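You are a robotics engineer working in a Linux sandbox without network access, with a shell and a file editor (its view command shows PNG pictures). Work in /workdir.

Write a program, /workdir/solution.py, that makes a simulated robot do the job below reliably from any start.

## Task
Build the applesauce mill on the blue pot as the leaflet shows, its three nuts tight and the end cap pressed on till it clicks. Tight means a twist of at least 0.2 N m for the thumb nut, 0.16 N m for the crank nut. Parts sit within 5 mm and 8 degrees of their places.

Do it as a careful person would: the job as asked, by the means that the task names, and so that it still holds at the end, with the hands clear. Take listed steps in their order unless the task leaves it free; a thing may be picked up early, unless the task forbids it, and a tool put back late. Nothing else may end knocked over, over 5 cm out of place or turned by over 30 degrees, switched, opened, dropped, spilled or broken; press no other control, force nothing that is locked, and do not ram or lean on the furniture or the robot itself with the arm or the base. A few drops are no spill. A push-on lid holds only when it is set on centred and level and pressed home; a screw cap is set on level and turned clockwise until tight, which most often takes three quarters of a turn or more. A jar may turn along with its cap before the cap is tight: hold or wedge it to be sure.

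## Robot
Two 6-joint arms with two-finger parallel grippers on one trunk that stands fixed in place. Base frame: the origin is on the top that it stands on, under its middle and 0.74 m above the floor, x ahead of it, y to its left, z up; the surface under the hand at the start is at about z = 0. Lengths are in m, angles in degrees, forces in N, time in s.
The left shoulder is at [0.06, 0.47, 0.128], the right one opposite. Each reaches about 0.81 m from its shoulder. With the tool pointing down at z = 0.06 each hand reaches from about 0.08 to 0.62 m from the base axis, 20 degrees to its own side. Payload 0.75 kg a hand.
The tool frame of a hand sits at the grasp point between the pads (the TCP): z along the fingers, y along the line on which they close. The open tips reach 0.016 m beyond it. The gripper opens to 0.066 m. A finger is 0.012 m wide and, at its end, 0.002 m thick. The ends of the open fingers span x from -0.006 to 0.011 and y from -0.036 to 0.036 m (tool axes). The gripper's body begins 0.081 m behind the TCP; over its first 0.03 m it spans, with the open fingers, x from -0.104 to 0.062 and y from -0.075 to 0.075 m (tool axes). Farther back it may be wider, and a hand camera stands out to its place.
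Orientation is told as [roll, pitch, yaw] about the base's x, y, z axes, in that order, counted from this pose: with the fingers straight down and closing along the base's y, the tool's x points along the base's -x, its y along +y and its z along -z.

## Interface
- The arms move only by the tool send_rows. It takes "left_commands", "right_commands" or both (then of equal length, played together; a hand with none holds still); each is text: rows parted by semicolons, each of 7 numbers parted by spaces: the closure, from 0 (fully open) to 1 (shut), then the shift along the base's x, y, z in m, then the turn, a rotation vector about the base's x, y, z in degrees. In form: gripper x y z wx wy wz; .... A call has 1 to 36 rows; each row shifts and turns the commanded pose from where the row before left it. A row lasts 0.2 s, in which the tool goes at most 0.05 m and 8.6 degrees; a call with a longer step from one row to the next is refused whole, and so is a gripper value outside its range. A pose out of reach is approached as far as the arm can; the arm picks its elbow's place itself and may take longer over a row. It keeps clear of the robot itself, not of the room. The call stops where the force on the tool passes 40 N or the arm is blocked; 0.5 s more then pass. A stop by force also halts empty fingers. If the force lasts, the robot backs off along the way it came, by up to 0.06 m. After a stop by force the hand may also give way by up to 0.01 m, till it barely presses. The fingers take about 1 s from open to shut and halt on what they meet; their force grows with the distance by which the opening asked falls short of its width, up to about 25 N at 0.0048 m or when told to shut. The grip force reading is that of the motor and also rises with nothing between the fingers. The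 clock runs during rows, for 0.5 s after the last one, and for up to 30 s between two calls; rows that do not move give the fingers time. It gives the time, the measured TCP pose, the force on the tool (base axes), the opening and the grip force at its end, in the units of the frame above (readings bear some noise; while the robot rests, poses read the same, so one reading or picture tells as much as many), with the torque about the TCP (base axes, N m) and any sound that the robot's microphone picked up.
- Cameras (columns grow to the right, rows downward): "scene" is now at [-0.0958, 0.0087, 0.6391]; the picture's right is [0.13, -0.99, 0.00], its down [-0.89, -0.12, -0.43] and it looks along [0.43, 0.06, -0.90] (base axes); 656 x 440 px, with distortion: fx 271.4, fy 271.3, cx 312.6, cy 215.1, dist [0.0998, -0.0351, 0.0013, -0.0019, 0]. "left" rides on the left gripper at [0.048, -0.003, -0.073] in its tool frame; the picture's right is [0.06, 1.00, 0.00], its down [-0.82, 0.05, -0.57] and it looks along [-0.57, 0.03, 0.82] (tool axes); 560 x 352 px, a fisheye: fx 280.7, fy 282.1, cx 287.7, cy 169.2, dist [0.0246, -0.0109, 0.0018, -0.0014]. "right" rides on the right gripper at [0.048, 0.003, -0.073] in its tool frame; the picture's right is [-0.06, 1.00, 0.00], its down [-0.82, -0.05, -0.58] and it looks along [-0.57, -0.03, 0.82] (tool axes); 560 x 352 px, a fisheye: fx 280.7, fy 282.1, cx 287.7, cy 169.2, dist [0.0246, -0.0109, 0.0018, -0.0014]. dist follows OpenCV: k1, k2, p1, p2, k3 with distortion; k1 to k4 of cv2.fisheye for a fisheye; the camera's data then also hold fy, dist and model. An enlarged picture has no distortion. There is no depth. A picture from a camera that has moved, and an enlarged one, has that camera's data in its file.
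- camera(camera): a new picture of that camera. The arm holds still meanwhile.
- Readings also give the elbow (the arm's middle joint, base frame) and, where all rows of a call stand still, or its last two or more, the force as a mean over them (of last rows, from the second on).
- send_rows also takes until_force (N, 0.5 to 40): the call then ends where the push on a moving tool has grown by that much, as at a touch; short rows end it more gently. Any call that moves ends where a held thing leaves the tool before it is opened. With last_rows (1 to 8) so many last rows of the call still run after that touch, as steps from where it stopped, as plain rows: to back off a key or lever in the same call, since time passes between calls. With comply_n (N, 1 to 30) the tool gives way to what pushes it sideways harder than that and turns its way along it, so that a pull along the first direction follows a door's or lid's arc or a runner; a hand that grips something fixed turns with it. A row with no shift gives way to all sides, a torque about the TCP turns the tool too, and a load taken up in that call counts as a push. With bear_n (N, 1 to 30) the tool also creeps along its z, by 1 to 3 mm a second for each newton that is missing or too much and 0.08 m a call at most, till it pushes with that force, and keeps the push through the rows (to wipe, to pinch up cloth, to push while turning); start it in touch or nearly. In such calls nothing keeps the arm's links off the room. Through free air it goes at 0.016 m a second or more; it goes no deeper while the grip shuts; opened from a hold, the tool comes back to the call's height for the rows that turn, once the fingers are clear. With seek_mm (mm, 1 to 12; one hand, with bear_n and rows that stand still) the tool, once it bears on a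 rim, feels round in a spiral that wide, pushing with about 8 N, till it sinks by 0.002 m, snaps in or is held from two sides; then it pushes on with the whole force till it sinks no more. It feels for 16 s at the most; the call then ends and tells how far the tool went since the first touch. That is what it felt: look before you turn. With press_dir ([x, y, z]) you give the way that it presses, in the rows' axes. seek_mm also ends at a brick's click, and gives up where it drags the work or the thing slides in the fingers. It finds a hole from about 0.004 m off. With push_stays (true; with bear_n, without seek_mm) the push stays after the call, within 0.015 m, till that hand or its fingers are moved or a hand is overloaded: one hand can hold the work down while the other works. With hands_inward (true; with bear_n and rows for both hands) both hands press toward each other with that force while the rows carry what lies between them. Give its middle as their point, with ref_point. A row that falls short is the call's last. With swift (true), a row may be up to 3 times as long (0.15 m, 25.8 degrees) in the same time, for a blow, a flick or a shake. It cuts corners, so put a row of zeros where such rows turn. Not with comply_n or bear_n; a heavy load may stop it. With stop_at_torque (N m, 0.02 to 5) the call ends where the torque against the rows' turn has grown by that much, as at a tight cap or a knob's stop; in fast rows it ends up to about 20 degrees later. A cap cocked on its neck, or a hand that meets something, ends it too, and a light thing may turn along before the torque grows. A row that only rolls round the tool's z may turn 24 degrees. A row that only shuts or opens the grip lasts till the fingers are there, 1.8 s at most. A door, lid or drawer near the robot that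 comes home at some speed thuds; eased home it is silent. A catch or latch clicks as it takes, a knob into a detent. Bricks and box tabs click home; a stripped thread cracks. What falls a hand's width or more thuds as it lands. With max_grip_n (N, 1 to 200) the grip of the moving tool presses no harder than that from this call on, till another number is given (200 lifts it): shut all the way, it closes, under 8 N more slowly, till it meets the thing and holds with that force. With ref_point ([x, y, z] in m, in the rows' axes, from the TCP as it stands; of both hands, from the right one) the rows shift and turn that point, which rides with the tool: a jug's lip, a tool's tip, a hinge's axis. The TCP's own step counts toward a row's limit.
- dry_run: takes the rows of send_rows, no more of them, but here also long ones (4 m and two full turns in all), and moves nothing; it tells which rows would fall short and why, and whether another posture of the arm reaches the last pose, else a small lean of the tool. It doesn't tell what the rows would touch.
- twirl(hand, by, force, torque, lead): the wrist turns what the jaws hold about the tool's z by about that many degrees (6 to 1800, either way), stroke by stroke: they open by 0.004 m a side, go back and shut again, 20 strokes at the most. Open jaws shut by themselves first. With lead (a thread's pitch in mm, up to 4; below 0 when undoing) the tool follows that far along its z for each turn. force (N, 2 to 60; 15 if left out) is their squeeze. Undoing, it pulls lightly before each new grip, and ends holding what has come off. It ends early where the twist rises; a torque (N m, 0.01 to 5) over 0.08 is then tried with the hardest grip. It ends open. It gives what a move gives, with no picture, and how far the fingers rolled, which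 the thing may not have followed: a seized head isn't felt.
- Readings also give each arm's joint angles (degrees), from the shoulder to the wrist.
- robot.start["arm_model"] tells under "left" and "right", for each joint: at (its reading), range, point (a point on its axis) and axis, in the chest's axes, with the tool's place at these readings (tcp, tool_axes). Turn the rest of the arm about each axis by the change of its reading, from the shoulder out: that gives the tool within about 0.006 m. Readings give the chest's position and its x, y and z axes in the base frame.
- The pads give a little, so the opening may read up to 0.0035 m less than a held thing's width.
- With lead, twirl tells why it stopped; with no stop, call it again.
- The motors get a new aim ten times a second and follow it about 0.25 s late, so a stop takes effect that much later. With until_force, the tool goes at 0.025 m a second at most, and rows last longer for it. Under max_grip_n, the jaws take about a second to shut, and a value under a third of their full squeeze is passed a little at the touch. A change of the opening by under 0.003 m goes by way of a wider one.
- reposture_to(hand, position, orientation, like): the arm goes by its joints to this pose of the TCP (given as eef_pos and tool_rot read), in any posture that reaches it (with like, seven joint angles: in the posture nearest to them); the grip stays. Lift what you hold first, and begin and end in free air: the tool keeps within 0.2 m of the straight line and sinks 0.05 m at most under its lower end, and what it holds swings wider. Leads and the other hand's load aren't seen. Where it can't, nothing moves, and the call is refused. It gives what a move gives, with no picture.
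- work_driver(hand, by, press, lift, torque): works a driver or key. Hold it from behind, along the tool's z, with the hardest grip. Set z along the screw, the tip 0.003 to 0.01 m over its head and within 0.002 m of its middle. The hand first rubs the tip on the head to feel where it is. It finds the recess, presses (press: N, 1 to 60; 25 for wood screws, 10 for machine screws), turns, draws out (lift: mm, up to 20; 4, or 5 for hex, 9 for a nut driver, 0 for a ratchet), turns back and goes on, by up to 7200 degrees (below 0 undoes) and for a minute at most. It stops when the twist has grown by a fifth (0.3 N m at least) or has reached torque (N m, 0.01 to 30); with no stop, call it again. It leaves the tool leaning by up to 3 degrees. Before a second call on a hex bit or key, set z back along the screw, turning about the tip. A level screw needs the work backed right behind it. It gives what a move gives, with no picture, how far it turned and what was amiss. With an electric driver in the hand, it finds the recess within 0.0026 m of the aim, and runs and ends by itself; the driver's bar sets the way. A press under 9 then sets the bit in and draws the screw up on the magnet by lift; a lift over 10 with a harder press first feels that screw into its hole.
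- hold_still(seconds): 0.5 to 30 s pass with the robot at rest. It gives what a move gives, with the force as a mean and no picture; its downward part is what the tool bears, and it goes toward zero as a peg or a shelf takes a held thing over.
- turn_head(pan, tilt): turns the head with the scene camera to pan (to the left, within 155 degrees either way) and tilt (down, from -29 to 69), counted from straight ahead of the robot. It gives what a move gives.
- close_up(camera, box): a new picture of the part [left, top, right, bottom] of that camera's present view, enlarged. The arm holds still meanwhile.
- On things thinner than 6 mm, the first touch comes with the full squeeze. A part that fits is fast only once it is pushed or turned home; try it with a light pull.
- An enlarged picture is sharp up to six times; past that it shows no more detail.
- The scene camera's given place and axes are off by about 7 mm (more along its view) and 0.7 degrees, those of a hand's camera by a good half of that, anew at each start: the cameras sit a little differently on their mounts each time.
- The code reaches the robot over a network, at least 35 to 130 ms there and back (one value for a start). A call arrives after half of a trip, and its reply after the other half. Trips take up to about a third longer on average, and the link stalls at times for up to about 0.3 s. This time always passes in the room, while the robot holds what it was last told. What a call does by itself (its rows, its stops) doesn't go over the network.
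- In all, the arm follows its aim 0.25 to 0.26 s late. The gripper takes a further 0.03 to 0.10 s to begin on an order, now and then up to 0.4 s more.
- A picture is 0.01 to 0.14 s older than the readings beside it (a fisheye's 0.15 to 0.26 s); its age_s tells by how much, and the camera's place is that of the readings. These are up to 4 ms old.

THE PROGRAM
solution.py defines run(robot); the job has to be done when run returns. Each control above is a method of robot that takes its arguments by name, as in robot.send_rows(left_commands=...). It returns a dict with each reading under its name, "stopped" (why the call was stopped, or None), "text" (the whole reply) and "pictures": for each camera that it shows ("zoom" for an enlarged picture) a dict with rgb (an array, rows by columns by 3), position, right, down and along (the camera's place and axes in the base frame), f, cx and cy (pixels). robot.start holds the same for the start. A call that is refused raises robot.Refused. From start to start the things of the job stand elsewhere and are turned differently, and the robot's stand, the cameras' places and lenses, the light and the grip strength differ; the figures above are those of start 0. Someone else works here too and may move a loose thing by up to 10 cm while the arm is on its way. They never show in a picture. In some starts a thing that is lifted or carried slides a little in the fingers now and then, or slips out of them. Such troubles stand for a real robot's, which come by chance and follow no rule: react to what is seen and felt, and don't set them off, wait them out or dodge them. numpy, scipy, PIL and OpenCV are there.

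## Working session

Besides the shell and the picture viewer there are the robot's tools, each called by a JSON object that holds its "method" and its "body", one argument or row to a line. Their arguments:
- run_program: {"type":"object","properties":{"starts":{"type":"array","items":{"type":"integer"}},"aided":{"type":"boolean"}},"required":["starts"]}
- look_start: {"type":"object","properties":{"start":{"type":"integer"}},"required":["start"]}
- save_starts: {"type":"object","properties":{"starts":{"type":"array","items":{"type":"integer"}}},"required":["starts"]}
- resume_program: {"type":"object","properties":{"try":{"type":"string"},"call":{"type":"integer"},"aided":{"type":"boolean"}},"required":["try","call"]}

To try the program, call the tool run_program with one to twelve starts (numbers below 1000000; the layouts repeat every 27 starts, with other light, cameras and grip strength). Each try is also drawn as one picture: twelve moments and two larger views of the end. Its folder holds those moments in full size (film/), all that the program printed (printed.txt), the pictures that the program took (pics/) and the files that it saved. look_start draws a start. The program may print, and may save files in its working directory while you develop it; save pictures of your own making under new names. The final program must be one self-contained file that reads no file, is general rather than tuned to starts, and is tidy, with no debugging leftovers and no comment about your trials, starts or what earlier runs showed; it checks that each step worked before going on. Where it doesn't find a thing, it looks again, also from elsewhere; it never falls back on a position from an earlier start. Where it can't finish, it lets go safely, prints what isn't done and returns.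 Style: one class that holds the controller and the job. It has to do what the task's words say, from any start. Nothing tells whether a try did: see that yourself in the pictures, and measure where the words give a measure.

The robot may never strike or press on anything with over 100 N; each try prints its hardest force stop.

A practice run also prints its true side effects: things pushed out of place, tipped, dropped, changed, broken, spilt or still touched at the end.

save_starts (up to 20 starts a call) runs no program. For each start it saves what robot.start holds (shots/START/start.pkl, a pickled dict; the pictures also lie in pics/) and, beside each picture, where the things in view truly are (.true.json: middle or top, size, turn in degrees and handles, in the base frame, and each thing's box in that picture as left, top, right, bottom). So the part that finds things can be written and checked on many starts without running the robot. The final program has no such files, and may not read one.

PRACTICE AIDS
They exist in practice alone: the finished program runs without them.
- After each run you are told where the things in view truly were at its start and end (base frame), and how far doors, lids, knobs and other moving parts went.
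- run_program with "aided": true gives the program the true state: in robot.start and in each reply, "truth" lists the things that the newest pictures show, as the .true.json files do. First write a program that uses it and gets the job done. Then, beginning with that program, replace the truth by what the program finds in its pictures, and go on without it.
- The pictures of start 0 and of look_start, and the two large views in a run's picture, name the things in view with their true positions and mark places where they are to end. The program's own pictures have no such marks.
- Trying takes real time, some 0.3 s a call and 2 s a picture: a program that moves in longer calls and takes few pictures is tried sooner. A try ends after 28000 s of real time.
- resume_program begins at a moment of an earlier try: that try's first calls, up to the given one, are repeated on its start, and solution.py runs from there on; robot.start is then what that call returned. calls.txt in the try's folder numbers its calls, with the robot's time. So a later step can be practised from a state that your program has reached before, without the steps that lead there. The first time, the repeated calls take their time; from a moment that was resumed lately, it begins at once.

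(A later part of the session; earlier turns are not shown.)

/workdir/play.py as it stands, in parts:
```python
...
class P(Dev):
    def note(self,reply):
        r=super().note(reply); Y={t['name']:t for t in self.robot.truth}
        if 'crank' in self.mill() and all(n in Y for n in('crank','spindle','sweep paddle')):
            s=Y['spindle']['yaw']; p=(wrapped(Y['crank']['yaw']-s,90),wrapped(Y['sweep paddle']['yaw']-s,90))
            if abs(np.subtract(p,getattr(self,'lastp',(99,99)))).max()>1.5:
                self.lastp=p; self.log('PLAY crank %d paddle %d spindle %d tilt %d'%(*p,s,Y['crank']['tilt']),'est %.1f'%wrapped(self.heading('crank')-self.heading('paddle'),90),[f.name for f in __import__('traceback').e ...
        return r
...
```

{"method": "run_program", "body": {
  "starts": [360,361,362,363,364,365,366,367,368,369,370,371],
  "aided": true
}}

```text
start 360: the program ran to its end; ended at 1698 s after 998 calls; force stops 0; side effects: none; picture: runs/047_start360/film.png
truly, at the start (base frame, m): enamel pot middle [0.283, 0.05, 0.04], turned 178.0 degrees; pot collar middle [0.247, -0.144, 0.009], turned 3.0 degrees; mill bowl middle [0.488, 0.428, 0.051], turned 100.0 degrees; sieve disc middle [0.397, 0.207, 0.011], turned 11.0 degrees; spindle middle [0.406, -0.309, 0.06], turned -90.0 degrees; sweep paddle middle [0.251, -0.314, 0.02], turned 14.0 degrees; spring middle [0.444, -0.016, 0.012], turned -40.0 degrees; thrust washer middle [0.304, 0.206, 0.004], turned -100.0 degrees; bridge bar middle [0.432, -0.149, 0.005], turned -91.0 degrees; bearing bush middle [0.19, 0.234, 0.009], turned 158.0 degrees; crank middle [0.537, -0.311, 0.025], turned -152.0 degrees; wooden grip middle [0.381, -0.133, 0.016], turned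 167.0 degrees; thumb nut middle [0.333, 0.459, 0.007], turned 37.0 degrees; thumb nut middle [0.335, 0.394, 0.007], turned -101.0 degrees; crank nut middle [0.446, 0.034, 0.008], turned -7.0 degrees; end cap middle [0.494, 0.038, 0.008], turned 161.0 degrees
truly, at the end (base frame, m): enamel pot middle [0.283, 0.05, 0.04], turned 178.0 degrees; pot collar middle [0.285, 0.051, 0.083], turned 27.0 degrees; mill bowl middle [0.286, 0.051, 0.125], turned 1.0 degrees; sieve disc middle [0.288, 0.052, 0.089], turned -17.0 degrees; spindle middle [0.286, 0.051, 0.139], turned -91.0 degrees; sweep paddle middle [0.288, 0.051, 0.102], turned -2.0 degrees; spring middle [0.287, 0.051, 0.134], turned -66.0 degrees; thrust washer middle [0.286, 0.051, 0.149], turned 119.0 degrees; bridge bar middle [0.286, 0.051, 0.158], turned 1.0 degrees; bearing bush middle [0.286, 0.051, 0.163], turned 81.0 degrees; crank middle [0.253, 0.05, 0.195], turned -178.0 degrees; wooden grip middle [0.223, 0.048, 0.194], turned -133.0 degrees; thumb nut middle [0.196, 0.05, 0.17], turned -80.0 degrees; thumb nut middle [0.376, 0.053, 0.17], turned -174.0 degrees; crank nut middle [0.284, 0.051, 0.19], turned -127.0 degrees; end cap middle [0.222, 0.048, 0.218], turned 116.0 degrees
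The mill is built.

start 361: the program ran to its end; ended at 1528 s after 1054 calls; force stops 0; side effects: none; picture: runs/047_start361/film.png
truly, at the start (base frame, m): enamel pot middle [0.344, 0.093, 0.04], turned 2.0 degrees; pot collar middle [0.151, -0.105, 0.009], turned -88.0 degrees; mill bowl middle [0.387, 0.317, 0.051], turned 96.0 degrees; sieve disc middle [0.122, 0.092, 0.011], turned -71.0 degrees; spindle middle [0.552, -0.27, 0.06], turned -117.0 degrees; sweep paddle middle [0.24, -0.329, 0.02], turned 18.0 degrees; spring middle [0.286, -0.188, 0.012], turned 54.0 degrees; thrust washer middle [0.237, 0.328, 0.004], turned -10.0 degrees; bridge bar middle [0.428, -0.194, 0.005], turned 176.0 degrees; bearing bush middle [0.132, 0.365, 0.009], turned -179.0 degrees; crank middle [0.315, -0.068, 0.025], turned 126.0 degrees; wooden grip middle [0.443, -0.392, 0.016], turned -86.0 degrees; thumb nut middle [0.033, 0.25, 0.007], turned 111.0 degrees; thumb nut middle [0.265, 0.231, 0.007], turned 119.0 degrees; crank nut middle [0.417, -0.31, 0.008], turned -1.0 degrees; end cap middle [0.024, -0.242, 0.008], turned 7.0 degrees
truly, at the end (base frame, m): enamel pot middle [0.345, 0.093, 0.04], turned 1.0 degrees; pot collar middle [0.345, 0.094, 0.083], turned -76.0 degrees; mill bowl middle [0.345, 0.094, 0.125], turned 3.0 degrees; sieve disc middle [0.347, 0.094, 0.089], turned -89.0 degrees; sweep paddle middle [0.347, 0.094, 0.102], turned -179.0 degrees; spring middle [0.346, 0.094, 0.134], turned -159.0 degrees; thrust washer middle [0.345, 0.095, 0.149], turned 65.0 degrees; bridge bar middle [0.345, 0.094, 0.158], turned -177.0 degrees; bearing bush middle [0.345, 0.094, 0.163], turned -120.0 degrees; crank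 middle [0.313, 0.094, 0.196], turned -179.0 degrees; wooden grip middle [0.282, 0.094, 0.194], turned -23.0 degrees; thumb nut middle [0.256, 0.089, 0.17], turned 78.0 degrees; thumb nut middle [0.435, 0.1, 0.17], turned -132.0 degrees; crank nut middle [0.343, 0.095, 0.19], turned -128.0 degrees; end cap middle [0.281, 0.094, 0.218], turned -9.0 degrees; shipping label middle [0.283, 0.635, 0.075], turned -90.0 degrees
The mill is built.

start 362: the program ran to its end; ended at 1890 s after 1092 calls; force stops 0; side effects: none; picture: runs/047_start362/film.png
truly, at the start (base frame, m): enamel pot middle [0.364, 0.126, 0.04], turned -89.0 degrees; pot collar middle [0.27, -0.112, 0.009], turned -91.0 degrees; mill bowl middle [0.428, 0.424, 0.051], turned -82.0 degrees; sieve disc middle [0.2, 0.371, 0.011], turned -161.0 degrees; spindle middle [0.538, -0.277, 0.06], turned -95.0 degrees; sweep paddle middle [0.159, -0.267, 0.02], turned -1.0 degrees; spring middle [0.2, -0.341, 0.012], turned 49.0 degrees; thrust washer middle [0.206, 0.126, 0.004], turned -3.0 degrees; bridge bar middle [0.443, -0.12, 0.005], turned -89.0 degrees; bearing bush middle [0.218, 0.532, 0.009], turned 138.0 degrees; crank middle [0.504, -0.015, 0.025], turned 67.0 degrees; wooden grip middle [0.563, -0.117, 0.016], turned 100.0 degrees; thumb nut middle [0.233, 0.196, 0.007], turned -116.0 degrees; thumb nut middle [0.428, 0.265, 0.007], turned 1.0 degrees; crank nut middle [0.508, 0.118, 0.008], turned -147.0 degrees; end cap middle [0.397, -0.256, 0.008], turned -53.0 degrees
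truly, at the end (base frame, m): enamel pot middle [0.364, 0.126, 0.04], turned -89.0 degrees; pot collar middle [0.365, 0.125, 0.083], turned -15.0 degrees; mill bowl middle [0.364, 0.124, 0.125], turned -90.0 degrees; sieve disc middle [0.364, 0.122, 0.089], turned -125.0 degrees; spindle middle [0.364, 0.124, 0.139], turned -90.0 degrees; sweep paddle middle [0.364, 0.123, 0.102], turned -86.0 degrees; spring middle [0.363, 0.123, 0.134], turned 79.0 degrees; thrust washer middle [0.363, 0.124, 0.149], turned 53.0 degrees; bridge bar middle [0.363, 0.124, 0.158], turned 91.0 degrees; bearing bush middle [0.363, 0.124, 0.163], turned 46.0 degrees; crank middle [0.364, 0.157, 0.196], turned 90.0 degrees; wooden grip middle [0.364, 0.186, 0.195], turned 174.0 degrees; thumb nut middle [0.364, 0.034, 0.17], turned 18.0 degrees; thumb nut middle [0.363, 0.214, 0.17], turned 20.0 degrees; crank nut middle [0.363, 0.126, 0.19], turned 176.0 degrees; end cap middle [0.364, 0.188, 0.218], turned 23.0 degrees
The mill is built.

start 363: the program ran to its end; ended at 1580 s after 1152 calls; force stops 0; side effects: none; picture: runs/047_start363/film.png
truly, at the start (base frame, m): enamel pot middle [0.274, 0.068, 0.04], turned -87.0 degrees; pot collar middle [0.267, -0.151, 0.009], turned -93.0 degrees; mill bowl middle [0.385, 0.31, 0.051], turned -90.0 degrees; sieve disc middle [0.051, 0.179, 0.011], turned 171.0 degrees; spindle middle [0.413, -0.354, 0.06], turned -88.0 degrees; sweep paddle middle [0.259, -0.333, 0.02], turned -81.0 degrees; spring middle [0.352, -0.299, 0.012], turned 101.0 degrees; thrust washer middle [0.385, 0.456, 0.004], turned -117.0 degrees; bridge bar middle [0.443, -0.191, 0.005], turned -101.0 degrees; bearing bush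 middle [0.151, 0.088, 0.009], turned 7.0 degrees; crank middle [0.553, -0.354, 0.025], turned 156.0 degrees; wooden grip middle [0.173, -0.293, 0.016], turned 63.0 degrees; thumb nut middle [0.094, 0.339, 0.007], turned 141.0 degrees; thumb nut middle [0.153, 0.325, 0.007], turned -150.0 degrees; crank nut middle [0.408, 0.109, 0.008], turned 74.0 degrees; end cap middle [0.119, 0.007, 0.008], turned 143.0 degrees
truly, at the end (base frame, m): enamel pot middle [0.275, 0.067, 0.04], turned -87.0 degrees; pot collar middle [0.276, 0.067, 0.083], turned -105.0 degrees; mill bowl middle [0.278, 0.068, 0.125], turned -89.0 degrees; sieve disc middle [0.278, 0.067, 0.089], turned -81.0 degrees; spindle middle [0.278, 0.069, 0.139], turned -98.0 degrees; sweep paddle middle [0.278, 0.067, 0.102], turned -100.0 degrees; spring middle [0.279, 0.068, 0.134], turned 179.0 degrees; thrust washer middle [0.278, 0.069, 0.149], turned 89.0 degrees; bridge bar middle [0.277, 0.069, 0.158], turned 91.0 degrees; bearing bush middle [0.278, 0.07, 0.163], turned -167.0 degrees; crank middle [0.278, 0.102, 0.195], turned 90.0 degrees; wooden grip middle [0.279, 0.133, 0.194], turned 91.0 degrees; thumb nut middle [0.277, 0.158, 0.17], turned 129.0 degrees; thumb nut middle [0.28, -0.022, 0.17], turned -179.0 degrees; crank nut middle [0.278, 0.071, 0.19], turned -179.0 degrees; end cap middle [0.278, 0.134, 0.218], turned 112.0 degrees
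The mill is built.

start 364: the program ran to its end; ended at 1585 s after 1030 calls; force stops 0; side effects: none; picture: runs/047_start364/film.png
truly, at the start (base frame, m): enamel pot middle [0.257, 0.079, 0.04], turned -90.0 degrees; pot collar middle [0.266, -0.145, 0.009], turned -90.0 degrees; mill bowl middle [0.377, 0.357, 0.051], turned -89.0 degrees; sieve disc middle [0.13, 0.311, 0.011], turned -54.0 degrees; spindle middle [0.393, -0.315, 0.06], turned -82.0 degrees; sweep paddle middle [0.258, -0.33, 0.02], turned -66.0 degrees; spring middle [0.439, -0.417, 0.012], turned -63.0 degrees; thrust washer middle [0.263, 0.244, 0.004], turned -171.0 degrees; bridge bar middle [0.39, -0.162, 0.005], turned -93.0 degrees; bearing bush middle [0.099, 0.019, 0.009], turned 93.0 degrees; crank middle [0.418, 0.039, 0.025], turned 78.0 degrees; wooden grip middle [0.447, -0.184, 0.016], turned 34.0 degrees; thumb nut middle [0.237, 0.472, 0.007], turned -77.0 degrees; thumb nut middle [0.239, 0.364, 0.007], turned 134.0 degrees; crank nut middle [0.538, -0.217, 0.008], turned 96.0 degrees; end cap middle [0.467, -0.329, 0.008], turned -108.0 degrees
truly, at the end (base frame, m): enamel pot middle [0.257, 0.079, 0.04], turned -91.0 degrees; pot collar middle [0.258, 0.079, 0.083], turned -63.0 degrees; mill bowl middle [0.26, 0.079, 0.125], turned -90.0 degrees; sieve disc middle [0.26, 0.078, 0.089], turned 9.0 degrees; spindle middle [0.26, 0.079, 0.139], turned 81.0 degrees; sweep paddle middle [0.26, 0.078, 0.102], turned 77.0 degrees; spring middle [0.261, 0.078, 0.134], turned 15.0 degrees; thrust washer middle [0.26, 0.079, 0.149], turned 158.0 degrees; bridge bar middle [0.259, 0.079, 0.158], turned 91.0 degrees; bearing bush middle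 [0.26, 0.079, 0.163], turned 34.0 degrees; crank middle [0.261, 0.112, 0.196], turned 88.0 degrees; wooden grip middle [0.262, 0.141, 0.195], turned 81.0 degrees; thumb nut middle [0.259, 0.169, 0.17], turned 164.0 degrees; thumb nut middle [0.261, -0.011, 0.17], turned 130.0 degrees; crank nut middle [0.26, 0.081, 0.19], turned 111.0 degrees; end cap middle [0.262, 0.143, 0.219], turned 9.0 degrees
The mill is built.

start 365: the program ran to its end; ended at 1691 s after 1176 calls; force stops 0; side effects: none; picture: runs/047_start365/film.png
truly, at the start (base frame, m): enamel pot middle [0.348, 0.075, 0.04], turned -90.0 degrees; pot collar middle [0.324, -0.134, 0.009], turned -88.0 degrees; mill bowl middle [0.401, 0.381, 0.051], turned -86.0 degrees; sieve disc middle [0.197, 0.19, 0.011], turned -76.0 degrees; spindle middle [0.374, -0.288, 0.06], turned -90.0 degrees; sweep paddle middle [0.145, -0.287, 0.02], turned -176.0 degrees; spring middle [0.476, -0.35, 0.012], turned 16.0 degrees; thrust washer middle [0.097, 0.366, 0.004], turned 161.0 degrees; bridge bar middle [0.452, -0.166, 0.005], turned -94.0 degrees; bearing bush middle [0.261, 0.37, 0.009], turned -97.0 degrees; crank middle [0.511, -0.094, 0.025], turned -95.0 degrees; wooden grip middle [0.541, -0.323, 0.016], turned 140.0 degrees; thumb nut middle [0.252, 0.309, 0.007], turned -20.0 degrees; thumb nut middle [0.368, 0.241, 0.007], turned 163.0 degrees; crank nut middle [0.577, -0.192, 0.008], turned 62.0 degrees; end cap middle [0.43, -0.33, 0.008], turned -66.0 degrees
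truly, at the end (base frame, m): enamel pot middle [0.349, 0.075, 0.04], turned -90.0 degrees; pot collar middle [0.35, 0.074, 0.083], turned -24.0 degrees; mill bowl middle [0.352, 0.074, 0.125], turned -93.0 degrees; sieve disc middle [0.352, 0.071, 0.089], turned 14.0 degrees; spindle middle [0.352, 0.073, 0.139], turned 173.0 degrees; sweep paddle middle [0.352, 0.072, 0.102], turned 80.0 degrees; spring middle [0.352, 0.073, 0.134], turned -83.0 degrees; thrust washer middle [0.352, 0.073, 0.149], turned 51.0 degrees; bridge bar middle [0.352, 0.073, 0.158], turned -93.0 degrees; bearing bush middle [0.352, 0.074, 0.163], turned -106.0 degrees; crank middle [0.353, 0.106, 0.196], turned 86.0 degrees; wooden grip middle [0.355, 0.136, 0.194], turned -119.0 degrees; thumb nut middle [0.346, -0.016, 0.17], turned 38.0 degrees; thumb nut middle [0.357, 0.163, 0.17], turned 102.0 degrees; crank nut middle [0.352, 0.075, 0.19], turned -128.0 degrees; end cap middle [0.355, 0.137, 0.218], turned 52.0 degrees
The mill is built.

start 366: the program ran to its end; ended at 1566 s after 1084 calls; force stops 0; side effects: none; picture: runs/047_start366/film.png
truly, at the start (base frame, m): enamel pot middle [0.386, 0.141, 0.04], turned 159.0 degrees; pot collar middle [0.316, -0.095, 0.009], turned -90.0 degrees; mill bowl middle [0.44, 0.387, 0.051], turned -91.0 degrees; sieve disc middle [0.154, 0.324, 0.011], turned -86.0 degrees; spindle middle [0.533, -0.159, 0.06], turned -120.0 degrees; sweep paddle middle [0.232, -0.261, 0.02], turned -127.0 degrees; spring middle [0.368, -0.293, 0.012], turned -67.0 degrees; thrust washer middle [0.267, 0.384, 0.004], turned 109.0 degrees; bridge bar middle [0.446, -0.11, 0.005], turned -90.0 degrees; bearing bush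 middle [0.204, 0.424, 0.009], turned -41.0 degrees; crank middle [0.168, 0.149, 0.025], turned 3.0 degrees; wooden grip middle [0.497, -0.056, 0.016], turned 101.0 degrees; thumb nut middle [0.22, 0.528, 0.007], turned 111.0 degrees; thumb nut middle [0.274, 0.309, 0.007], turned 85.0 degrees; crank nut middle [0.448, -0.262, 0.008], turned -109.0 degrees; end cap middle [0.407, -0.326, 0.008], turned -97.0 degrees
truly, at the end (base frame, m): enamel pot middle [0.386, 0.141, 0.04], turned 159.0 degrees; pot collar middle [0.388, 0.141, 0.083], turned -7.0 degrees; mill bowl middle [0.389, 0.141, 0.125], turned 161.0 degrees; sieve disc middle [0.391, 0.14, 0.089], turned -127.0 degrees; spindle middle [0.389, 0.141, 0.139], turned -113.0 degrees; sweep paddle middle [0.39, 0.14, 0.102], turned -24.0 degrees; spring middle [0.389, 0.14, 0.134], turned 124.0 degrees; thrust washer middle [0.389, 0.141, 0.149], turned 155.0 degrees; bridge bar middle [0.388, 0.142, 0.158], turned -19.0 degrees; bearing bush middle [0.388, 0.141, 0.164], turned -74.0 degrees; crank middle [0.356, 0.15, 0.195], turned 165.0 degrees; wooden grip middle [0.327, 0.158, 0.193], turned 162.0 degrees; thumb nut middle [0.474, 0.112, 0.17], turned -56.0 degrees; thumb nut middle [0.304, 0.17, 0.17], turned -40.0 degrees; crank nut middle [0.386, 0.142, 0.19], turned 79.0 degrees; end cap middle [0.325, 0.159, 0.217], turned -54.0 degrees
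The mill is built.

start 367: the program ran to its end; ended at 1594 s after 1063 calls; force stops 0; side effects: none; picture: runs/047_start367/film.png
truly, at the start (base frame, m): enamel pot middle [0.252, 0.06, 0.04], turned -12.0 degrees; pot collar middle [0.266, -0.145, 0.009], turned -90.0 degrees; mill bowl middle [0.379, 0.332, 0.051], turned -91.0 degrees; sieve disc middle [0.085, 0.269, 0.011], turned 99.0 degrees; spindle middle [0.475, -0.281, 0.06], turned -74.0 degrees; sweep paddle middle [0.261, -0.331, 0.02], turned -174.0 degrees; spring middle [0.403, -0.428, 0.012], turned 148.0 degrees; thrust washer middle [0.463, 0.48, 0.004], turned -105.0 degrees; bridge bar middle [0.391, -0.205, 0.005], turned -89.0 degrees; bearing bush middle [0.261, 0.22, 0.009], turned 22.0 degrees; crank middle [0.441, -0.102, 0.025], turned -95.0 degrees; wooden grip middle [0.543, -0.225, 0.016], turned 65.0 degrees; thumb nut middle [0.16, 0.371, 0.007], turned -168.0 degrees; thumb nut middle [0.228, 0.448, 0.007], turned 14.0 degrees; crank nut middle [0.147, -0.279, 0.008], turned -42.0 degrees; end cap middle [0.459, -0.379, 0.008], turned 106.0 degrees
truly, at the end (base frame, m): enamel pot middle [0.252, 0.06, 0.04], turned -12.0 degrees; pot collar middle [0.253, 0.059, 0.083], turned -59.0 degrees; mill bowl middle [0.255, 0.059, 0.125], turned 170.0 degrees; sieve disc middle [0.256, 0.059, 0.089], turned 91.0 degrees; spindle middle [0.255, 0.06, 0.139], turned 167.0 degrees; sweep paddle middle [0.256, 0.059, 0.102], turned 168.0 degrees; bridge bar middle [0.255, 0.06, 0.158], turned 170.0 degrees; bearing bush middle [0.254, 0.06, 0.163], turned -90.0 degrees; crank middle [0.222, 0.067, 0.196], turned 170.0 degrees; wooden grip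 middle [0.193, 0.073, 0.194], turned -107.0 degrees; thumb nut middle [0.343, 0.043, 0.17], turned 150.0 degrees; thumb nut middle [0.166, 0.075, 0.17], turned -114.0 degrees; crank nut middle [0.253, 0.061, 0.19], turned 7.0 degrees; end cap middle [0.191, 0.073, 0.218], turned -112.0 degrees; shipping label middle [0.283, 0.635, 0.075], turned -90.0 degrees; label feeder middle [0.309, 0.635, 0.038], turned -90.0 degrees
The mill is built.

start 368: the program ran to its end; ended at 1564 s after 1036 calls; force stops 0; side effects: none; picture: runs/047_start368/film.png
truly, at the start (base frame, m): enamel pot middle [0.321, 0.068, 0.04], turned -94.0 degrees; pot collar middle [0.299, -0.145, 0.009], turned -89.0 degrees; mill bowl middle [0.452, 0.434, 0.051], turned 104.0 degrees; sieve disc middle [0.137, 0.152, 0.011], turned 56.0 degrees; spindle middle [0.457, -0.336, 0.06], turned -93.0 degrees; sweep paddle middle [0.076, -0.228, 0.02], turned 92.0 degrees; spring middle [0.529, -0.36, 0.012], turned 141.0 degrees; thrust washer middle [0.413, 0.251, 0.004], turned 76.0 degrees; bridge bar middle [0.516, -0.248, 0.005], turned -4.0 degrees; bearing bush middle [0.364, 0.269, 0.009], turned 93.0 degrees; crank middle [0.463, 0.108, 0.025], turned -3.0 degrees; wooden grip middle [0.493, -0.109, 0.016], turned 66.0 degrees; thumb nut middle [0.283, 0.331, 0.007], turned 15.0 degrees; thumb nut middle [0.474, 0.236, 0.007], turned 109.0 degrees; crank nut middle [0.596, -0.332, 0.008], turned -167.0 degrees; end cap middle [0.102, -0.056, 0.008], turned 77.0 degrees
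truly, at the end (base frame, m): enamel pot middle [0.321, 0.068, 0.04], turned -94.0 degrees; pot collar middle [0.322, 0.068, 0.083], turned -39.0 degrees; mill bowl middle [0.322, 0.07, 0.125], turned 88.0 degrees; sieve disc middle [0.323, 0.068, 0.089], turned 124.0 degrees; spindle middle [0.323, 0.07, 0.139], turned -99.0 degrees; sweep paddle middle [0.323, 0.068, 0.102], turned 78.0 degrees; spring middle [0.324, 0.069, 0.134], turned -179.0 degrees; thrust washer middle [0.323, 0.07, 0.149], turned -63.0 degrees; bridge bar middle [0.323, 0.07, 0.158], turned 88.0 degrees; bearing bush middle [0.323, 0.071, 0.163], turned 10.0 degrees; crank middle [0.325, 0.104, 0.195], turned 88.0 degrees; wooden grip middle [0.325, 0.134, 0.194], turned 79.0 degrees; thumb nut middle [0.326, 0.16, 0.17], turned 42.0 degrees; thumb nut middle [0.319, -0.02, 0.17], turned 84.0 degrees; crank nut middle [0.324, 0.073, 0.19], turned 126.0 degrees; end cap middle [0.326, 0.135, 0.218], turned 90.0 degrees
The mill is built.

start 369: the program did not end by itself; ended at 23 s after 20 calls; force stops 0; side effects: none; picture: runs/047_start369/film.png
truly, at the start (base frame, m): enamel pot middle [0.348, 0.163, 0.04], turned -90.0 degrees; pot collar middle [0.277, -0.089, 0.009], turned -88.0 degrees; mill bowl middle [0.443, 0.395, 0.051], turned -90.0 degrees; sieve disc middle [0.139, 0.185, 0.011], turned 16.0 degrees; spindle middle [0.466, -0.288, 0.06], turned -81.0 degrees; sweep paddle middle [0.265, -0.256, 0.02], turned -99.0 degrees; spring middle [0.397, -0.289, 0.012], turned 31.0 degrees; thrust washer middle [0.4, 0.537, 0.004], turned -141.0 degrees; bridge bar middle [0.403, -0.064, 0.005], turned -89.0 degrees; bearing bush middle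 [0.208, 0.277, 0.009], turned -57.0 degrees; crank middle [0.489, -0.081, 0.025], turned 85.0 degrees; wooden grip middle [0.537, -0.151, 0.016], turned -92.0 degrees; thumb nut middle [0.22, 0.454, 0.007], turned 62.0 degrees; thumb nut middle [0.468, 0.191, 0.007], turned -43.0 degrees; crank nut middle [0.485, 0.056, 0.008], turned -133.0 degrees; end cap middle [0.464, -0.185, 0.008], turned -100.0 degrees
truly, at the end (base frame, m): enamel pot middle [0.348, 0.163, 0.04], turned -90.0 degrees; pot collar middle [0.277, -0.089, 0.009], turned -88.0 degrees; mill bowl middle [0.443, 0.395, 0.051], turned -90.0 degrees; sieve disc middle [0.139, 0.185, 0.011], turned 16.0 degrees; spindle middle [0.466, -0.288, 0.06], turned -81.0 degrees; sweep paddle middle [0.265, -0.256, 0.02], turned -99.0 degrees; spring middle [0.397, -0.289, 0.012], turned 31.0 degrees; thrust washer middle [0.4, 0.537, 0.004], turned -141.0 degrees; bridge bar middle [0.403, -0.064, 0.005], turned -89.0 degrees; bearing bush middle [0.208, 0.277, 0.009], turned -57.0 degrees; crank middle [0.489, -0.081, 0.025], turned 85.0 degrees; wooden grip middle [0.537, -0.151, 0.016], turned -92.0 degrees; thumb nut middle [0.22, 0.454, 0.007], turned 62.0 degrees; thumb nut middle [0.468, 0.191, 0.007], turned -43.0 degrees; crank nut middle [0.485, 0.056, 0.008], turned -133.0 degrees; end cap middle [0.464, -0.185, 0.008], turned -100.0 degrees

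start 370: the program ran to its end; ended at 1495 s after 1035 calls; force stops 0; side effects: none; picture: runs/047_start370/film.png
truly, at the start (base frame, m): enamel pot middle [0.334, 0.141, 0.04], turned -91.0 degrees; pot collar middle [0.25, -0.092, 0.009], turned -84.0 degrees; mill bowl middle [0.385, 0.434, 0.051], turned -98.0 degrees; sieve disc middle [0.121, 0.087, 0.011], turned 55.0 degrees; spindle middle [0.548, -0.186, 0.06], turned -90.0 degrees; sweep paddle middle [0.187, -0.282, 0.02], turned 117.0 degrees; spring middle [0.276, -0.325, 0.012], turned -146.0 degrees; thrust washer middle [0.043, 0.277, 0.004], turned 134.0 degrees; bridge bar middle [0.429, -0.116, 0.005], turned -101.0 degrees; bearing bush middle [0.191, 0.417, 0.009], turned 74.0 degrees; crank middle [0.527, -0.28, 0.025], turned 166.0 degrees; wooden grip middle [0.403, -0.289, 0.016], turned -84.0 degrees; thumb nut middle [0.249, 0.508, 0.007], turned -120.0 degrees; thumb nut middle [0.249, 0.421, 0.007], turned -114.0 degrees; crank nut middle [0.457, 0.045, 0.008], turned 156.0 degrees; end cap middle [0.407, -0.367, 0.008], turned -22.0 degrees
truly, at the end (base frame, m): enamel pot middle [0.335, 0.14, 0.04], turned -91.0 degrees; pot collar middle [0.336, 0.14, 0.083], turned -38.0 degrees; mill bowl middle [0.337, 0.138, 0.125], turned -95.0 degrees; sieve disc middle [0.336, 0.137, 0.089], turned 137.0 degrees; spindle middle [0.336, 0.138, 0.139], turned 170.0 degrees; sweep paddle middle [0.337, 0.137, 0.102], turned 79.0 degrees; spring middle [0.336, 0.137, 0.134], turned -165.0 degrees; bridge bar middle [0.336, 0.138, 0.158], turned 85.0 degrees; bearing bush middle [0.336, 0.139, 0.163], turned -106.0 degrees; crank middle [0.338, 0.171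, 0.196], turned 87.0 degrees; wooden grip middle [0.339, 0.201, 0.194], turned -29.0 degrees; thumb nut middle [0.329, 0.049, 0.17], turned -172.0 degrees; thumb nut middle [0.344, 0.228, 0.17], turned -117.0 degrees; crank nut middle [0.336, 0.14, 0.19], turned 33.0 degrees; end cap middle [0.34, 0.202, 0.218], turned 60.0 degrees; shipping label middle [0.283, 0.685, 0.075], turned -90.0 degrees
The mill is built.

start 371: the program ran to its end; ended at 1652 s after 1075 calls; force stops 0; side effects: none; picture: runs/047_start371/film.png
truly, at the start (base frame, m): enamel pot middle [0.377, 0.072, 0.04], turned 92.0 degrees; pot collar middle [0.177, -0.111, 0.009], turned -74.0 degrees; mill bowl middle [0.378, 0.342, 0.051], turned 88.0 degrees; sieve disc middle [0.139, 0.067, 0.011], turned 94.0 degrees; spindle middle [0.584, -0.244, 0.06], turned -96.0 degrees; sweep paddle middle [0.146, -0.318, 0.02], turned -36.0 degrees; spring middle [0.435, -0.404, 0.012], turned -114.0 degrees; thrust washer middle [0.166, 0.197, 0.004], turned 61.0 degrees; bridge bar middle [0.387, -0.193, 0.005], turned -88.0 degrees; bearing bush middle [0.209, 0.37, 0.009], turned 138.0 degrees; crank middle [0.45, -0.106, 0.025], turned -93.0 degrees; wooden grip middle [0.313, -0.382, 0.016], turned -115.0 degrees; thumb nut middle [0.088, 0.234, 0.007], turned 144.0 degrees; thumb nut middle [0.233, 0.192, 0.007], turned -53.0 degrees; crank nut middle [0.46, -0.343, 0.008], turned 142.0 degrees; end cap middle [0.363, -0.367, 0.008], turned -116.0 degrees
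truly, at the end (base frame, m): enamel pot middle [0.378, 0.072, 0.04], turned 92.0 degrees; pot collar middle [0.378, 0.072, 0.083], turned -72.0 degrees; mill bowl middle [0.378, 0.071, 0.125], turned 90.0 degrees; sieve disc middle [0.378, 0.069, 0.089], turned 165.0 degrees; spindle middle [0.377, 0.071, 0.139], turned -1.0 degrees; sweep paddle middle [0.378, 0.07, 0.102], turned 86.0 degrees; spring middle [0.377, 0.071, 0.134], turned -42.0 degrees; thrust washer middle [0.378, 0.071, 0.149], turned 47.0 degrees; bridge bar middle [0.377, 0.07, 0.158], turned 90.0 degrees; bearing bush middle [0.377, 0.071, 0.163], turned 23.0 degrees; crank middle [0.376, 0.103, 0.196], turned 92.0 degrees; wooden grip middle [0.375, 0.133, 0.195], turned 19.0 degrees; thumb nut middle [0.377, -0.019, 0.17], turned -154.0 degrees; thumb nut middle [0.378, 0.161, 0.17], turned 21.0 degrees; crank nut middle [0.377, 0.072, 0.19], turned -112.0 degrees; end cap middle [0.375, 0.134, 0.219], turned -54.0 degrees
The mill is built.
```

```bash
cd /workdir; for d in runs/047*; do echo == $d; grep -E "BK (0|6|14) " $d/log.txt | sed 's/crank in hand.*j6/j6/; s/right.*//' | tr '\n' '|'; echo; awk '/BACK/{f=1} f&&/  roll -2/{printf "%s ", $8}' $d/log.txt; echo; awk '/BK 14/{f=1} f&&/PLAY|SAVE before|REVOLVE/' $d/log.txt | sed 's/ est.*//; s/wall.*//; s/paddle.*tilt/t/; s/PLAY crank/p/' | cut -d' ' -f3- | tr '\n' '|'; echo; awk '/DONE click/{f=1} f&&/TRUE (crank |spindle|grip|cap|washer|bush|spring|paddle|sieve|bowl|collar|bar)/' $d/log.txt | sed 's/.*TRUE//; s/\[[^]]*\] yaw [-0-9.]*//; s/ \[.*//' | tr '\n' ','; echo; done
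```

```text
== runs/047_start360
864 1449 BK 0 j6 16.2 rel 359 base 16 play 20 tilt 4 |870 1458 BK 6 j6 20.5 rel 358 base 20 play 16 tilt 4 |878 1466 BK 14 j6 28.4 rel 358 base 28 play 9 tilt 4 |
0.19 0.10 0.09 0.05 0.00 -0.05 -0.10 
REVOLVE crank -51 182|p 9 t 2|p 4 t 4|SAVE before grip |p 2 t 4|SAVE before cap |p 2 t 5|REVOLVE crank -178 182|
 collar  tilt 0, bowl  tilt 0, sieve  tilt 0, spindle  tilt 3, paddle  tilt 0, spring  tilt 0, washer  tilt 0, bar  tilt 0, bush  tilt 3, crank  tilt 4, grip  tilt 4, crank nut  tilt 3, cap  tilt 4,
== runs/047_start361
912 1286 BK 0 j6 36.7 rel 356 base 96 play 19 tilt 2 |918 1290 BK 6 j6 41.5 rel 355 base 100 play 15 tilt 2 |926 1295 BK 14 j6 49.5 rel 355 base 108 play 9 tilt 2 |
0.17 0.11 0.10 0.02 0.02 -0.03 -0.04 
p 9 t 3|REVOLVE crank -63 183|p 8 t 1|p 0 t 2|SAVE before grip |SAVE before cap |REVOLVE crank -179 183|
 collar  tilt 0, bowl  tilt 0, sieve  tilt 0, spindle  tilt 3, paddle  tilt 0, spring  tilt 0, washer  tilt 0, bar  tilt 0, bush  tilt 2, crank  tilt 4, grip  tilt 4, crank nut  tilt 3, cap  tilt 4,
== runs/047_start362
949 1618 BK 0 j6 44.5 rel 352 base 1 play 18 tilt 3 |955 1624 BK 6 j6 49.3 rel 352 base 6 play 14 tilt 3 |963 1631 BK 14 j6 56.5 rel 352 base 14 play 8 tilt 4 |
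0.15 0.11 0.06 0.05 -0.01 -0.04 -0.10 
REVOLVE crank -156 92|p 0 t 4|p 0 t 2|SAVE before grip |SAVE before cap |REVOLVE crank 91 91|
 collar  tilt 0, bowl  tilt 0, sieve  tilt 0, spindle  tilt 2, paddle  tilt 1, spring  tilt 1, washer  tilt 1, bar  tilt 0, bush  tilt 2, crank  tilt 3, grip  tilt 3, crank nut  tilt 2, cap  tilt 3,
== runs/047_start363
1028 1372 BK 0 j6 22.1 rel 353 base 107 play 19 tilt 3 |1034 1378 BK 6 j6 26.7 rel 354 base 112 play 15 tilt 3 |1042 1384 BK 14 j6 34.4 rel 354 base 120 play 9 tilt 2 |
0.20 0.13 0.11 0.11 0.05 0.03 0.03 
p 8 t 2|REVOLVE crank -51 91|SAVE before grip |SAVE before cap |p 7 t 6|REVOLVE crank 89 92|
 collar  tilt 0, bowl  tilt 0, sieve  tilt 0, spindle  tilt 3, paddle  tilt 1, spring  tilt 1, washer  tilt 1, bar  tilt 0, bush  tilt 3, crank  tilt 4, grip  tilt 4, crank nut  tilt 3, cap  tilt 4,
== runs/047_start364
888 1343 BK 0 j6 36.5 rel 356 base -73 play 19 tilt 1 |894 1347 BK 6 j6 41.5 rel 356 base -68 play 15 tilt 1 |902 1353 BK 14 j6 49.2 rel 356 base -61 play 9 tilt 1 |
0.17 0.12 0.09 0.09 0.03 0.01 -0.03 
REVOLVE crank -51 91|SAVE before grip |p 7 t 4|SAVE before cap |p 8 t 5|REVOLVE crank 87 92|
 collar  tilt 0, bowl  tilt 0, sieve  tilt 0, spindle  tilt 2, paddle  tilt 0, spring  tilt 0, washer  tilt 0, bar  tilt 0, bush  tilt 2, crank  tilt 3, grip  tilt 3, crank nut  tilt 2, cap  tilt 3,
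== runs/047_start365
1024 1446 BK 0 j6 34.1 rel 138 base 5 play 20 tilt 2 |1030 1450 BK 6 j6 39.0 rel 139 base 10 play 16 tilt 2 |1038 1456 BK 14 j6 46.4 rel 138 base 17 play 10 tilt 2 |
0.19 0.17 0.13 0.08 0.04 0.05 -0.01 
REVOLVE crank -62 86|p 8 t 2|p 3 t 3|SAVE before grip |SAVE before cap |p 4 t 5|REVOLVE crank 82 87|p 3 t 3|
 collar  tilt 0, bowl  tilt 0, sieve  tilt 0, spindle  tilt 2, paddle  tilt 0, spring  tilt 0, washer  tilt 0, bar  tilt 0, bush  tilt 2, crank  tilt 3, grip  tilt 3, crank nut  tilt 2, cap  tilt 3,
== runs/047_start366
935 1326 BK 0 j6 21.7 rel 356 base -5 play 19 tilt 2 |941 1329 BK 6 j6 26.4 rel 356 base 0 play 15 tilt 2 |949 1335 BK 14 j6 34.1 rel 356 base 6 play 11 tilt 3 |
0.11 0.11 0.09 0.04 0.04 -0.02 -0.04 
p 9 t 3|p 9 t 3|REVOLVE crank -73 161|p 8 t 3|SAVE before grip |p 8 t 6|SAVE before cap |p 7 t 6|REVOLVE crank 164 161|
 collar  tilt 0, bowl  tilt 0, sieve  tilt 0, spindle  tilt 3, paddle  tilt 0, spring  tilt 0, washer  tilt 0, bar  tilt 0, bush  tilt 3, crank  tilt 4, grip  tilt 4, crank nut  tilt 3, cap  tilt 4,
== runs/047_start367
917 1335 BK 0 j6 21.3 rel 354 base -85 play 19 tilt 2 |923 1342 BK 6 j6 26.2 rel 354 base -80 play 15 tilt 2 |931 1347 BK 14 j6 33.6 rel 354 base -73 play 10 tilt 2 |
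0.21 0.15 0.11 0.06 0.03 -0.01 -0.04 
p 9 t 2|REVOLVE crank -63 170|p 8 t 2|p 3 t 3|SAVE before grip |SAVE before cap |p 3 t 4|REVOLVE crank 171 170|
 collar  tilt 0, bowl  tilt 0, sieve  tilt 0, spindle  tilt 2, paddle  tilt 0, spring  tilt 0, washer  tilt 0, bar  tilt 0, bush  tilt 2, crank  tilt 4, grip  tilt 4, crank nut  tilt 3, cap  tilt 4,
== runs/047_start368
916 1365 BK 0 j6 37.0 rel 357 base 96 play 19 tilt 2 |922 1369 BK 6 j6 42.2 rel 357 base 101 play 15 tilt 1 |930 1375 BK 14 j6 49.8 rel 357 base 108 play 11 tilt 1 |
0.20 0.15 0.12 0.05 0.03 -0.03 -0.03 
REVOLVE crank -61 88|p 8 t 3|p 9 t 4|SAVE before grip |SAVE before cap |p 7 t 6|REVOLVE crank 89 88|
 collar  tilt 0, bowl  tilt 0, sieve  tilt 0, spindle  tilt 3, paddle  tilt 1, spring  tilt 1, washer  tilt 1, bar  tilt 0, bush  tilt 3, crank  tilt 4, grip  tilt 4, crank nut  tilt 3, cap  tilt 4,
== runs/047_start369




== runs/047_start370
881 1251 BK 0 j6 21.5 rel 354 base 1 play 18 tilt 2 |887 1255 BK 6 j6 26.1 rel 353 base 5 play 15 tilt 2 |895 1260 BK 14 j6 33.7 rel 354 base 13 play 9 tilt 2 |
0.16 0.05 0.05 0.01 -0.05 -0.05 -0.09 
p 9 t 3|REVOLVE crank -67 89|p 8 t 1|p 7 t 3|p 6 t 3|SAVE before grip |SAVE before cap |p 7 t 3|REVOLVE crank 87 85|
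 collar  tilt 0, bowl  tilt 0, sieve  tilt 0, spindle  tilt 2, paddle  tilt 0, spring  tilt 0, washer  tilt 0, bar  tilt 0, bush  tilt 2, crank  tilt 3, grip  tilt 3, crank nut  tilt 2, cap  tilt 3,
== runs/047_start371
932 1399 BK 0 j6 39.7 rel 356 base -180 play 19 tilt 2 |938 1403 BK 6 j6 44.1 rel 356 base -175 play 15 tilt 2 |949 1410 BK 14 j6 51.9 rel 356 base -168 play 10 tilt 2 |
0.16 0.15 0.08 0.04 -0.04 -0.12 -0.07 
p 9 t 2|p 1 t 3|REVOLVE crank -77 90|p 1 t 2|p 3 t 3|SAVE before grip |SAVE before cap |p 3 t 4|REVOLVE crank 92 90|
 collar  tilt 0, bowl  tilt 0, sieve  tilt 0, spindle  tilt 2, paddle  tilt 0, spring  tilt 0, washer  tilt 0, bar  tilt 0, bush  tilt 2, crank  tilt 3, grip  tilt 3, crank nut  tilt 2, cap  tilt 3,
```

```bash
cd /workdir; awk '/SAVE held cap/{f=1} f' runs/047_start367/log.txt | cut -c1-190 | grep -v TRUE | tail -50; awk '/SAVE held grip/{f=1} /SAVE before cap/{f=0} f' runs/047_start366/log.txt | cut -c1-190 | grep -v TRUE | tail -22
```

```text
1042 1562 SAVE held cap wall 2186
1043 1566   mv l 12 err [1.7 1.4 2.4] lead [ 0.  -0.8  0.4 -0.1 -0.1  0. ] F [3.5, -12.5, 5.7] op 0.0167 off [-0.9  9.8 41.7 -0.2  0.1  0.3]
1044 1566  PIC 1044 left  bar q0.84 s1.6 n152; bowl q0.88 s1.2 n157; paddle q0.89 s1.5 n34; crank q0.63 s1.3 n80; grip q0.72 s3.2 n75; bush q0.84 s5.9 n19; crank nut q0.60 s1.4 n55; second t
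1044 1566     off [-4.82 11.66 39.82 -0.31 -0.02  2.7 ]
1045 1569   mv l 2 err [-0.2  0.4 -1.8] lead [-0.  -0.7 -0.3 -0.1  0.1  0.1] F [3.7, -14.2, 5.2] op 0.0167 off [ 0.3 11.8 23.6 -0.1  0.2  0.3]
1046 1569  PIC 1046 scene bar q0.68 s1.8 n149; bowl q0.84 s3.2 n523; paddle q0.76 s4.8 n75; crank q0.76 s4.5 n33; second thumb nut q0.58 s3.0 n116; pot q0.82 s0.6 n35
1046 1569     off [ 0.52 11.87 24.22 -0.56 -0.18 -0.35]
1047 1569  PIC 1047 left  bar q0.91 s2.2 n197; bowl q0.87 s1.1 n120; paddle q0.78 s2.8 n59; crank q0.64 s1.5 n114; grip q0.70 s2.0 n134; bush q0.63 s2.9 n32; crank nut q0.54 s1.5 n98; second
1047 1569     off [ 0.29 11.59 24.51 -0.53 -0.   -0.22]
1047 1569 LINE cap 9
1048 1571   mv l 2 err [-0.7  0.8 -1.7] lead [ 0.2 -0.9  0.1 -0.  -0.1 -0.1] F [3.1, -12.8, 4.6] op 0.0167 off [ 1.3 -0.2 17.3 -0.1 -0.4 -0.2]
1049 1572   mv l 1 err [ 0.2  0.9 -1.4] lead [ 0.  -0.9  0.1  0.1 -0.2 -0.1] F [2.5, -11.9, 4.8] op 0.0167 off [ 0.6 -0.8 14.6 -0.1 -0.3 -0.2]
1050 1573   mv l 1 err [ 0.1  1.2 -2.8] lead [-0.2 -0.9 -0.2  0.1  0.  -0.1] F [4.0, -12.4, 4.8] op 0.0167 off [ 1.  -1.  11.2 -0.1 -0.4 -0.2]
1051 1574   mv l 1 err [-0.6  0.1 -0.6] lead [-0.1 -0.7 -0.4  0.1  0.1 -0.1] F [-0.5, 1.1, -5.2] op 0.0167 off [ 0.5  0.3 11.9  0.1 -0.  -0.1]
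1052 1575   mv l 1 err [ 0.6 -0.9  0.9] lead [ 0.1 -0.3 -0.4 -0.   0.2  0.1] F [2.5, -9.8, 2.8] op 0.0167 off [-1.2  0.4 12.3  0.2  0.5  0.2]
1053 1576   mv l 1 err [ 0.   0.3 -0.9] lead [ 0.2  0.3 -0.4 -0.1  0.1  0.1] F [1.7, -8.0, 4.4] op 0.0167 off [ 0.2 -0.2 10.1  0.   0.1  0.3]
1054 1577   mv l 2 err [-0.6  1.8 -0.5] lead [ 0.1  0.6  0.3  0.1 -0.5  0.3] F [1.7, -4.7, 5.4] op 0.0167 off [ 1.8 -1.1  4.7 -0.1 -0.5  0.3]
1055 1578   mv l 2 err [-0.9  1.3  3. ] lead [ 0.   0.7  0.9  0.1 -1.   0.1] F [0.8, -3.0, 4.8] op 0.0167 off [ 1.4 -0.6  0.8 -0.2 -0.3  0. ]
1056 1579   mv l 1 err [-1.7  0.5  1.6] lead [ 0.3  0.9  0.7  0.2 -0.7  0.1] F [-0.7, -5.6, 12.5] op 0.0167 off [ 1.6  0.6 -1.3 -0.1 -0.2 -0.2]
1057 1580    TEXT send_rows None ['heard: snap']
1057 1580   mv l 1 err [-0.5  0.6  2.2] lead [ 0.2  1.1  0.5  0.1 -0.4 -0. ] F [-0.4, -5.8, 12.9] op 0.0167 off [ 2.3  0.3 -2.1 -0.  -0.1 -0.3]
1059 1582    TEXT send_rows None ['heard: pop']
1059 1582 PLAY crank 3 paddle 1 spindle 167 tilt 4 est 0.3 ['persist', 'add_part', 'add_part', 'release', 'send']
1060 1585    TEXT send_rows None ['heard: snap']
1060 1585   mv l 5 err [-0.3  1.5  1.5] lead [-0.1  0.9 -0.2 -0.1 -0.1 -0.1] F [-2.1, 11.7, -6.1] op 0.0317 off [ 4.   0.3 -0.6  0.7  0.5 -0.2]
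1061 1585 REFIND crank [-0.  0. -0.] 1.4s
1061 1585  PIC 1061 left  bar q0.93 s0.7 n246; bowl q0.93 s2.0 n222; paddle q0.77 s2.0 n112; crank q0.60 s3.1 n171; grip! q0.37 s2.5 n135; bush q0.72 s1.6 n60; crank nut q0.59 s2.0 n79; seco
1061 1585     off [-2.34 -0.38  4.21  0.54 -3.97 -0.09]
1061 1585 SAVE press wall 2228
1061 1585 DONE click
1061 1585 SAVE revolve crank wall 2228
1061 1585 REVOLVE crank 171 170
1062 1593   mv l 24 err [ 1.8 -0.8  1. ] lead [ 0.2 -0.6  0.4 -0.1 -0.2  0.1] F [7.0, 3.0, 3.9] op 0.0317
1014 1456   mv l 1 err [-0.2 -0.3 -1.6] lead [ 0.2 -0.1 -0.1 -0.1  0.1  0.1] F [7.6, -9.7, 5.6] op 0.0252 off [-0.4 -0.  46.4 -0.2 -0.   0.3]
1015 1457   mv l 1 err [0.3 0.7 0.6] lead [ 0.1  0.6 -0.4 -0.1  0.2  0.1] F [-2.0, 1.0, -2.5] op 0.0252 off [ 0.7  0.  46.6 -0.1  0.   0.4]
1016 1458   mv l 1 err [-1.1  0.2 -2.5] lead [-0.1  0.9 -0.3 -0.1  0.1  0.1] F [3.9, -2.5, 3.5] op 0.0252 off [-0.5  1.3 42.1  0.1 -0.   0.2]
1017 1459   mv l 1 err [-0.5  0.9 -1.5] lead [ 0.1  0.9 -0.4 -0.   0.2 -0.1] F [-7.9, 8.1, -7.3] op 0.0252 off [ 0.5  1.1 42.1  0.2 -0.  -0.1]
1018 1460   mv l 1 err [-0.2  1.   0.9] lead [-0.1  0.9 -0.4  0.  -0.1 -0.1] F [-7.5, 9.3, -7.7] op 0.0252 off [ 0.7  0.7 43.9  0.1 -0.  -0.1]
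1019 1461   mv l 1 err [-0.5  0.5  1. ] lead [-0.1  0.9 -0.1  0.  -0.2 -0.1] F [-5.7, 7.5, -4.5] op 0.0252 off [ 0.1  0.6 44.   0.1 -0.  -0.2]
1020 1462   mv l 2 err [ 0.2 -0.7 -0.1] lead [ 0.   0.8  0.5  0.  -0.  -0.3] F [2.4, -3.3, 6.3] op 0.0252 off [-0.5 -0.7 38.9 -0.1  0.  -0.2]
1021 1463   mv l 2 err [0.7 0.3 0.9] lead [ 0.1  0.3  0.7 -0.1 -0.3 -0.2] F [3.7, -4.6, 6.3] op 0.0252 off [ 0.6 -0.5 32.8 -0.  -0.   0. ]
1022 1464   mv l 2 err [-0.3 -0.4 -0.3] lead [-0.1 -0.1  0.5 -0.1 -0.2  0.1] F [6.6, -6.8, 5.7] op 0.0252 off [-0.5  0.1 23.4  0.1 -0.   0.1]
1023 1466   mv l 2 err [ 0.6  0.5 -0.3] lead [ 0.  -0.3  0.3 -0.  -0.1  0.2] F [6.3, -9.3, 5.1] op 0.0252 off [ 0.7 -0.2 14.1  0.   0.1  0.3]
1024 1467   mv l 2 err [ 0.2  0.5 -0. ] lead [-0.2  0.2  0.2  0.2  0.   0.2] F [5.5, -5.3, 5.6] op 0.0252 off [ 0.4  0.1  5.1 -0.1  0.1  0.2]
1025 1468   mv l 2 err [-0.6 -0.   3.5] lead [-0.   1.2  0.7 -0.  -0.4  0.1] F [2.2, -3.7, 11.6] op 0.0252 off [-0.3  0.   0.5 -0.3 -0.  -0.1]
1026 1468  PIC 1026 left  bar q0.93 s1.2 n171; bowl q0.85 s4.7 n277; paddle q0.91 s2.0 n18; crank q0.75 s1.7 n107; bush q0.71 s2.5 n25; crank nut q0.61 s2.4 n53; second thumb nut q0.59 s2.0 
1026 1468     off [-0.08  0.3   1.88  1.23  1.16 -0.93]
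1027 1470 PLAY crank 8 paddle 1 spindle -115 tilt 6 est 6.1 ['add_part', 'add_part', 'release', 'relax', 'send']
1029 1473   mv l 5 err [0.  0.6 0.3] lead [-0.2  0.9 -0.4  0.   0.2  0.1] F [-7.8, 9.6, -7.0] op 0.0412 off [-0.4  0.8  1.6  1.2  1.2 -0.9]
1030 1473  PIC 1030 left  bar q0.93 s1.0 n266; bowl q0.80 s4.8 n253; paddle q0.82 s2.1 n59; crank q0.71 s0.8 n176; bush q0.59 s2.4 n50; crank nut q0.60 s2.8 n117; second thumb nut q0.72 s1.8
1030 1473     off [ 0.67  1.46  2.31  1.21 -0.55 -0.95]
1031 1479   mv l 18 err [ 0.8  1.  -0.7] lead [ 0.2 -0.6  0.4 -0.1  0.1  0.1] F [8.6, 4.3, 4.6] op 0.0412 off [ 0.7  1.5  2.3  1.2 -0.6 -0.9]
1033 1480 REFIND crank [ 0.  0. -0.] 1.7s
1033 1480  PIC 1033 scene bar q0.86 s1.4 n369; bowl q0.76 s2.3 n514; paddle q0.64 s2.2 n147; crank* q0.74 s1.3 n209; bush q0.90 s1.8 n65; crank nut q0.67 s2.5 n140; second thumb nut q0.64 s0
1033 1480     off [-1.42  1.23  2.96  0.19  0.34 -1.  ]
```

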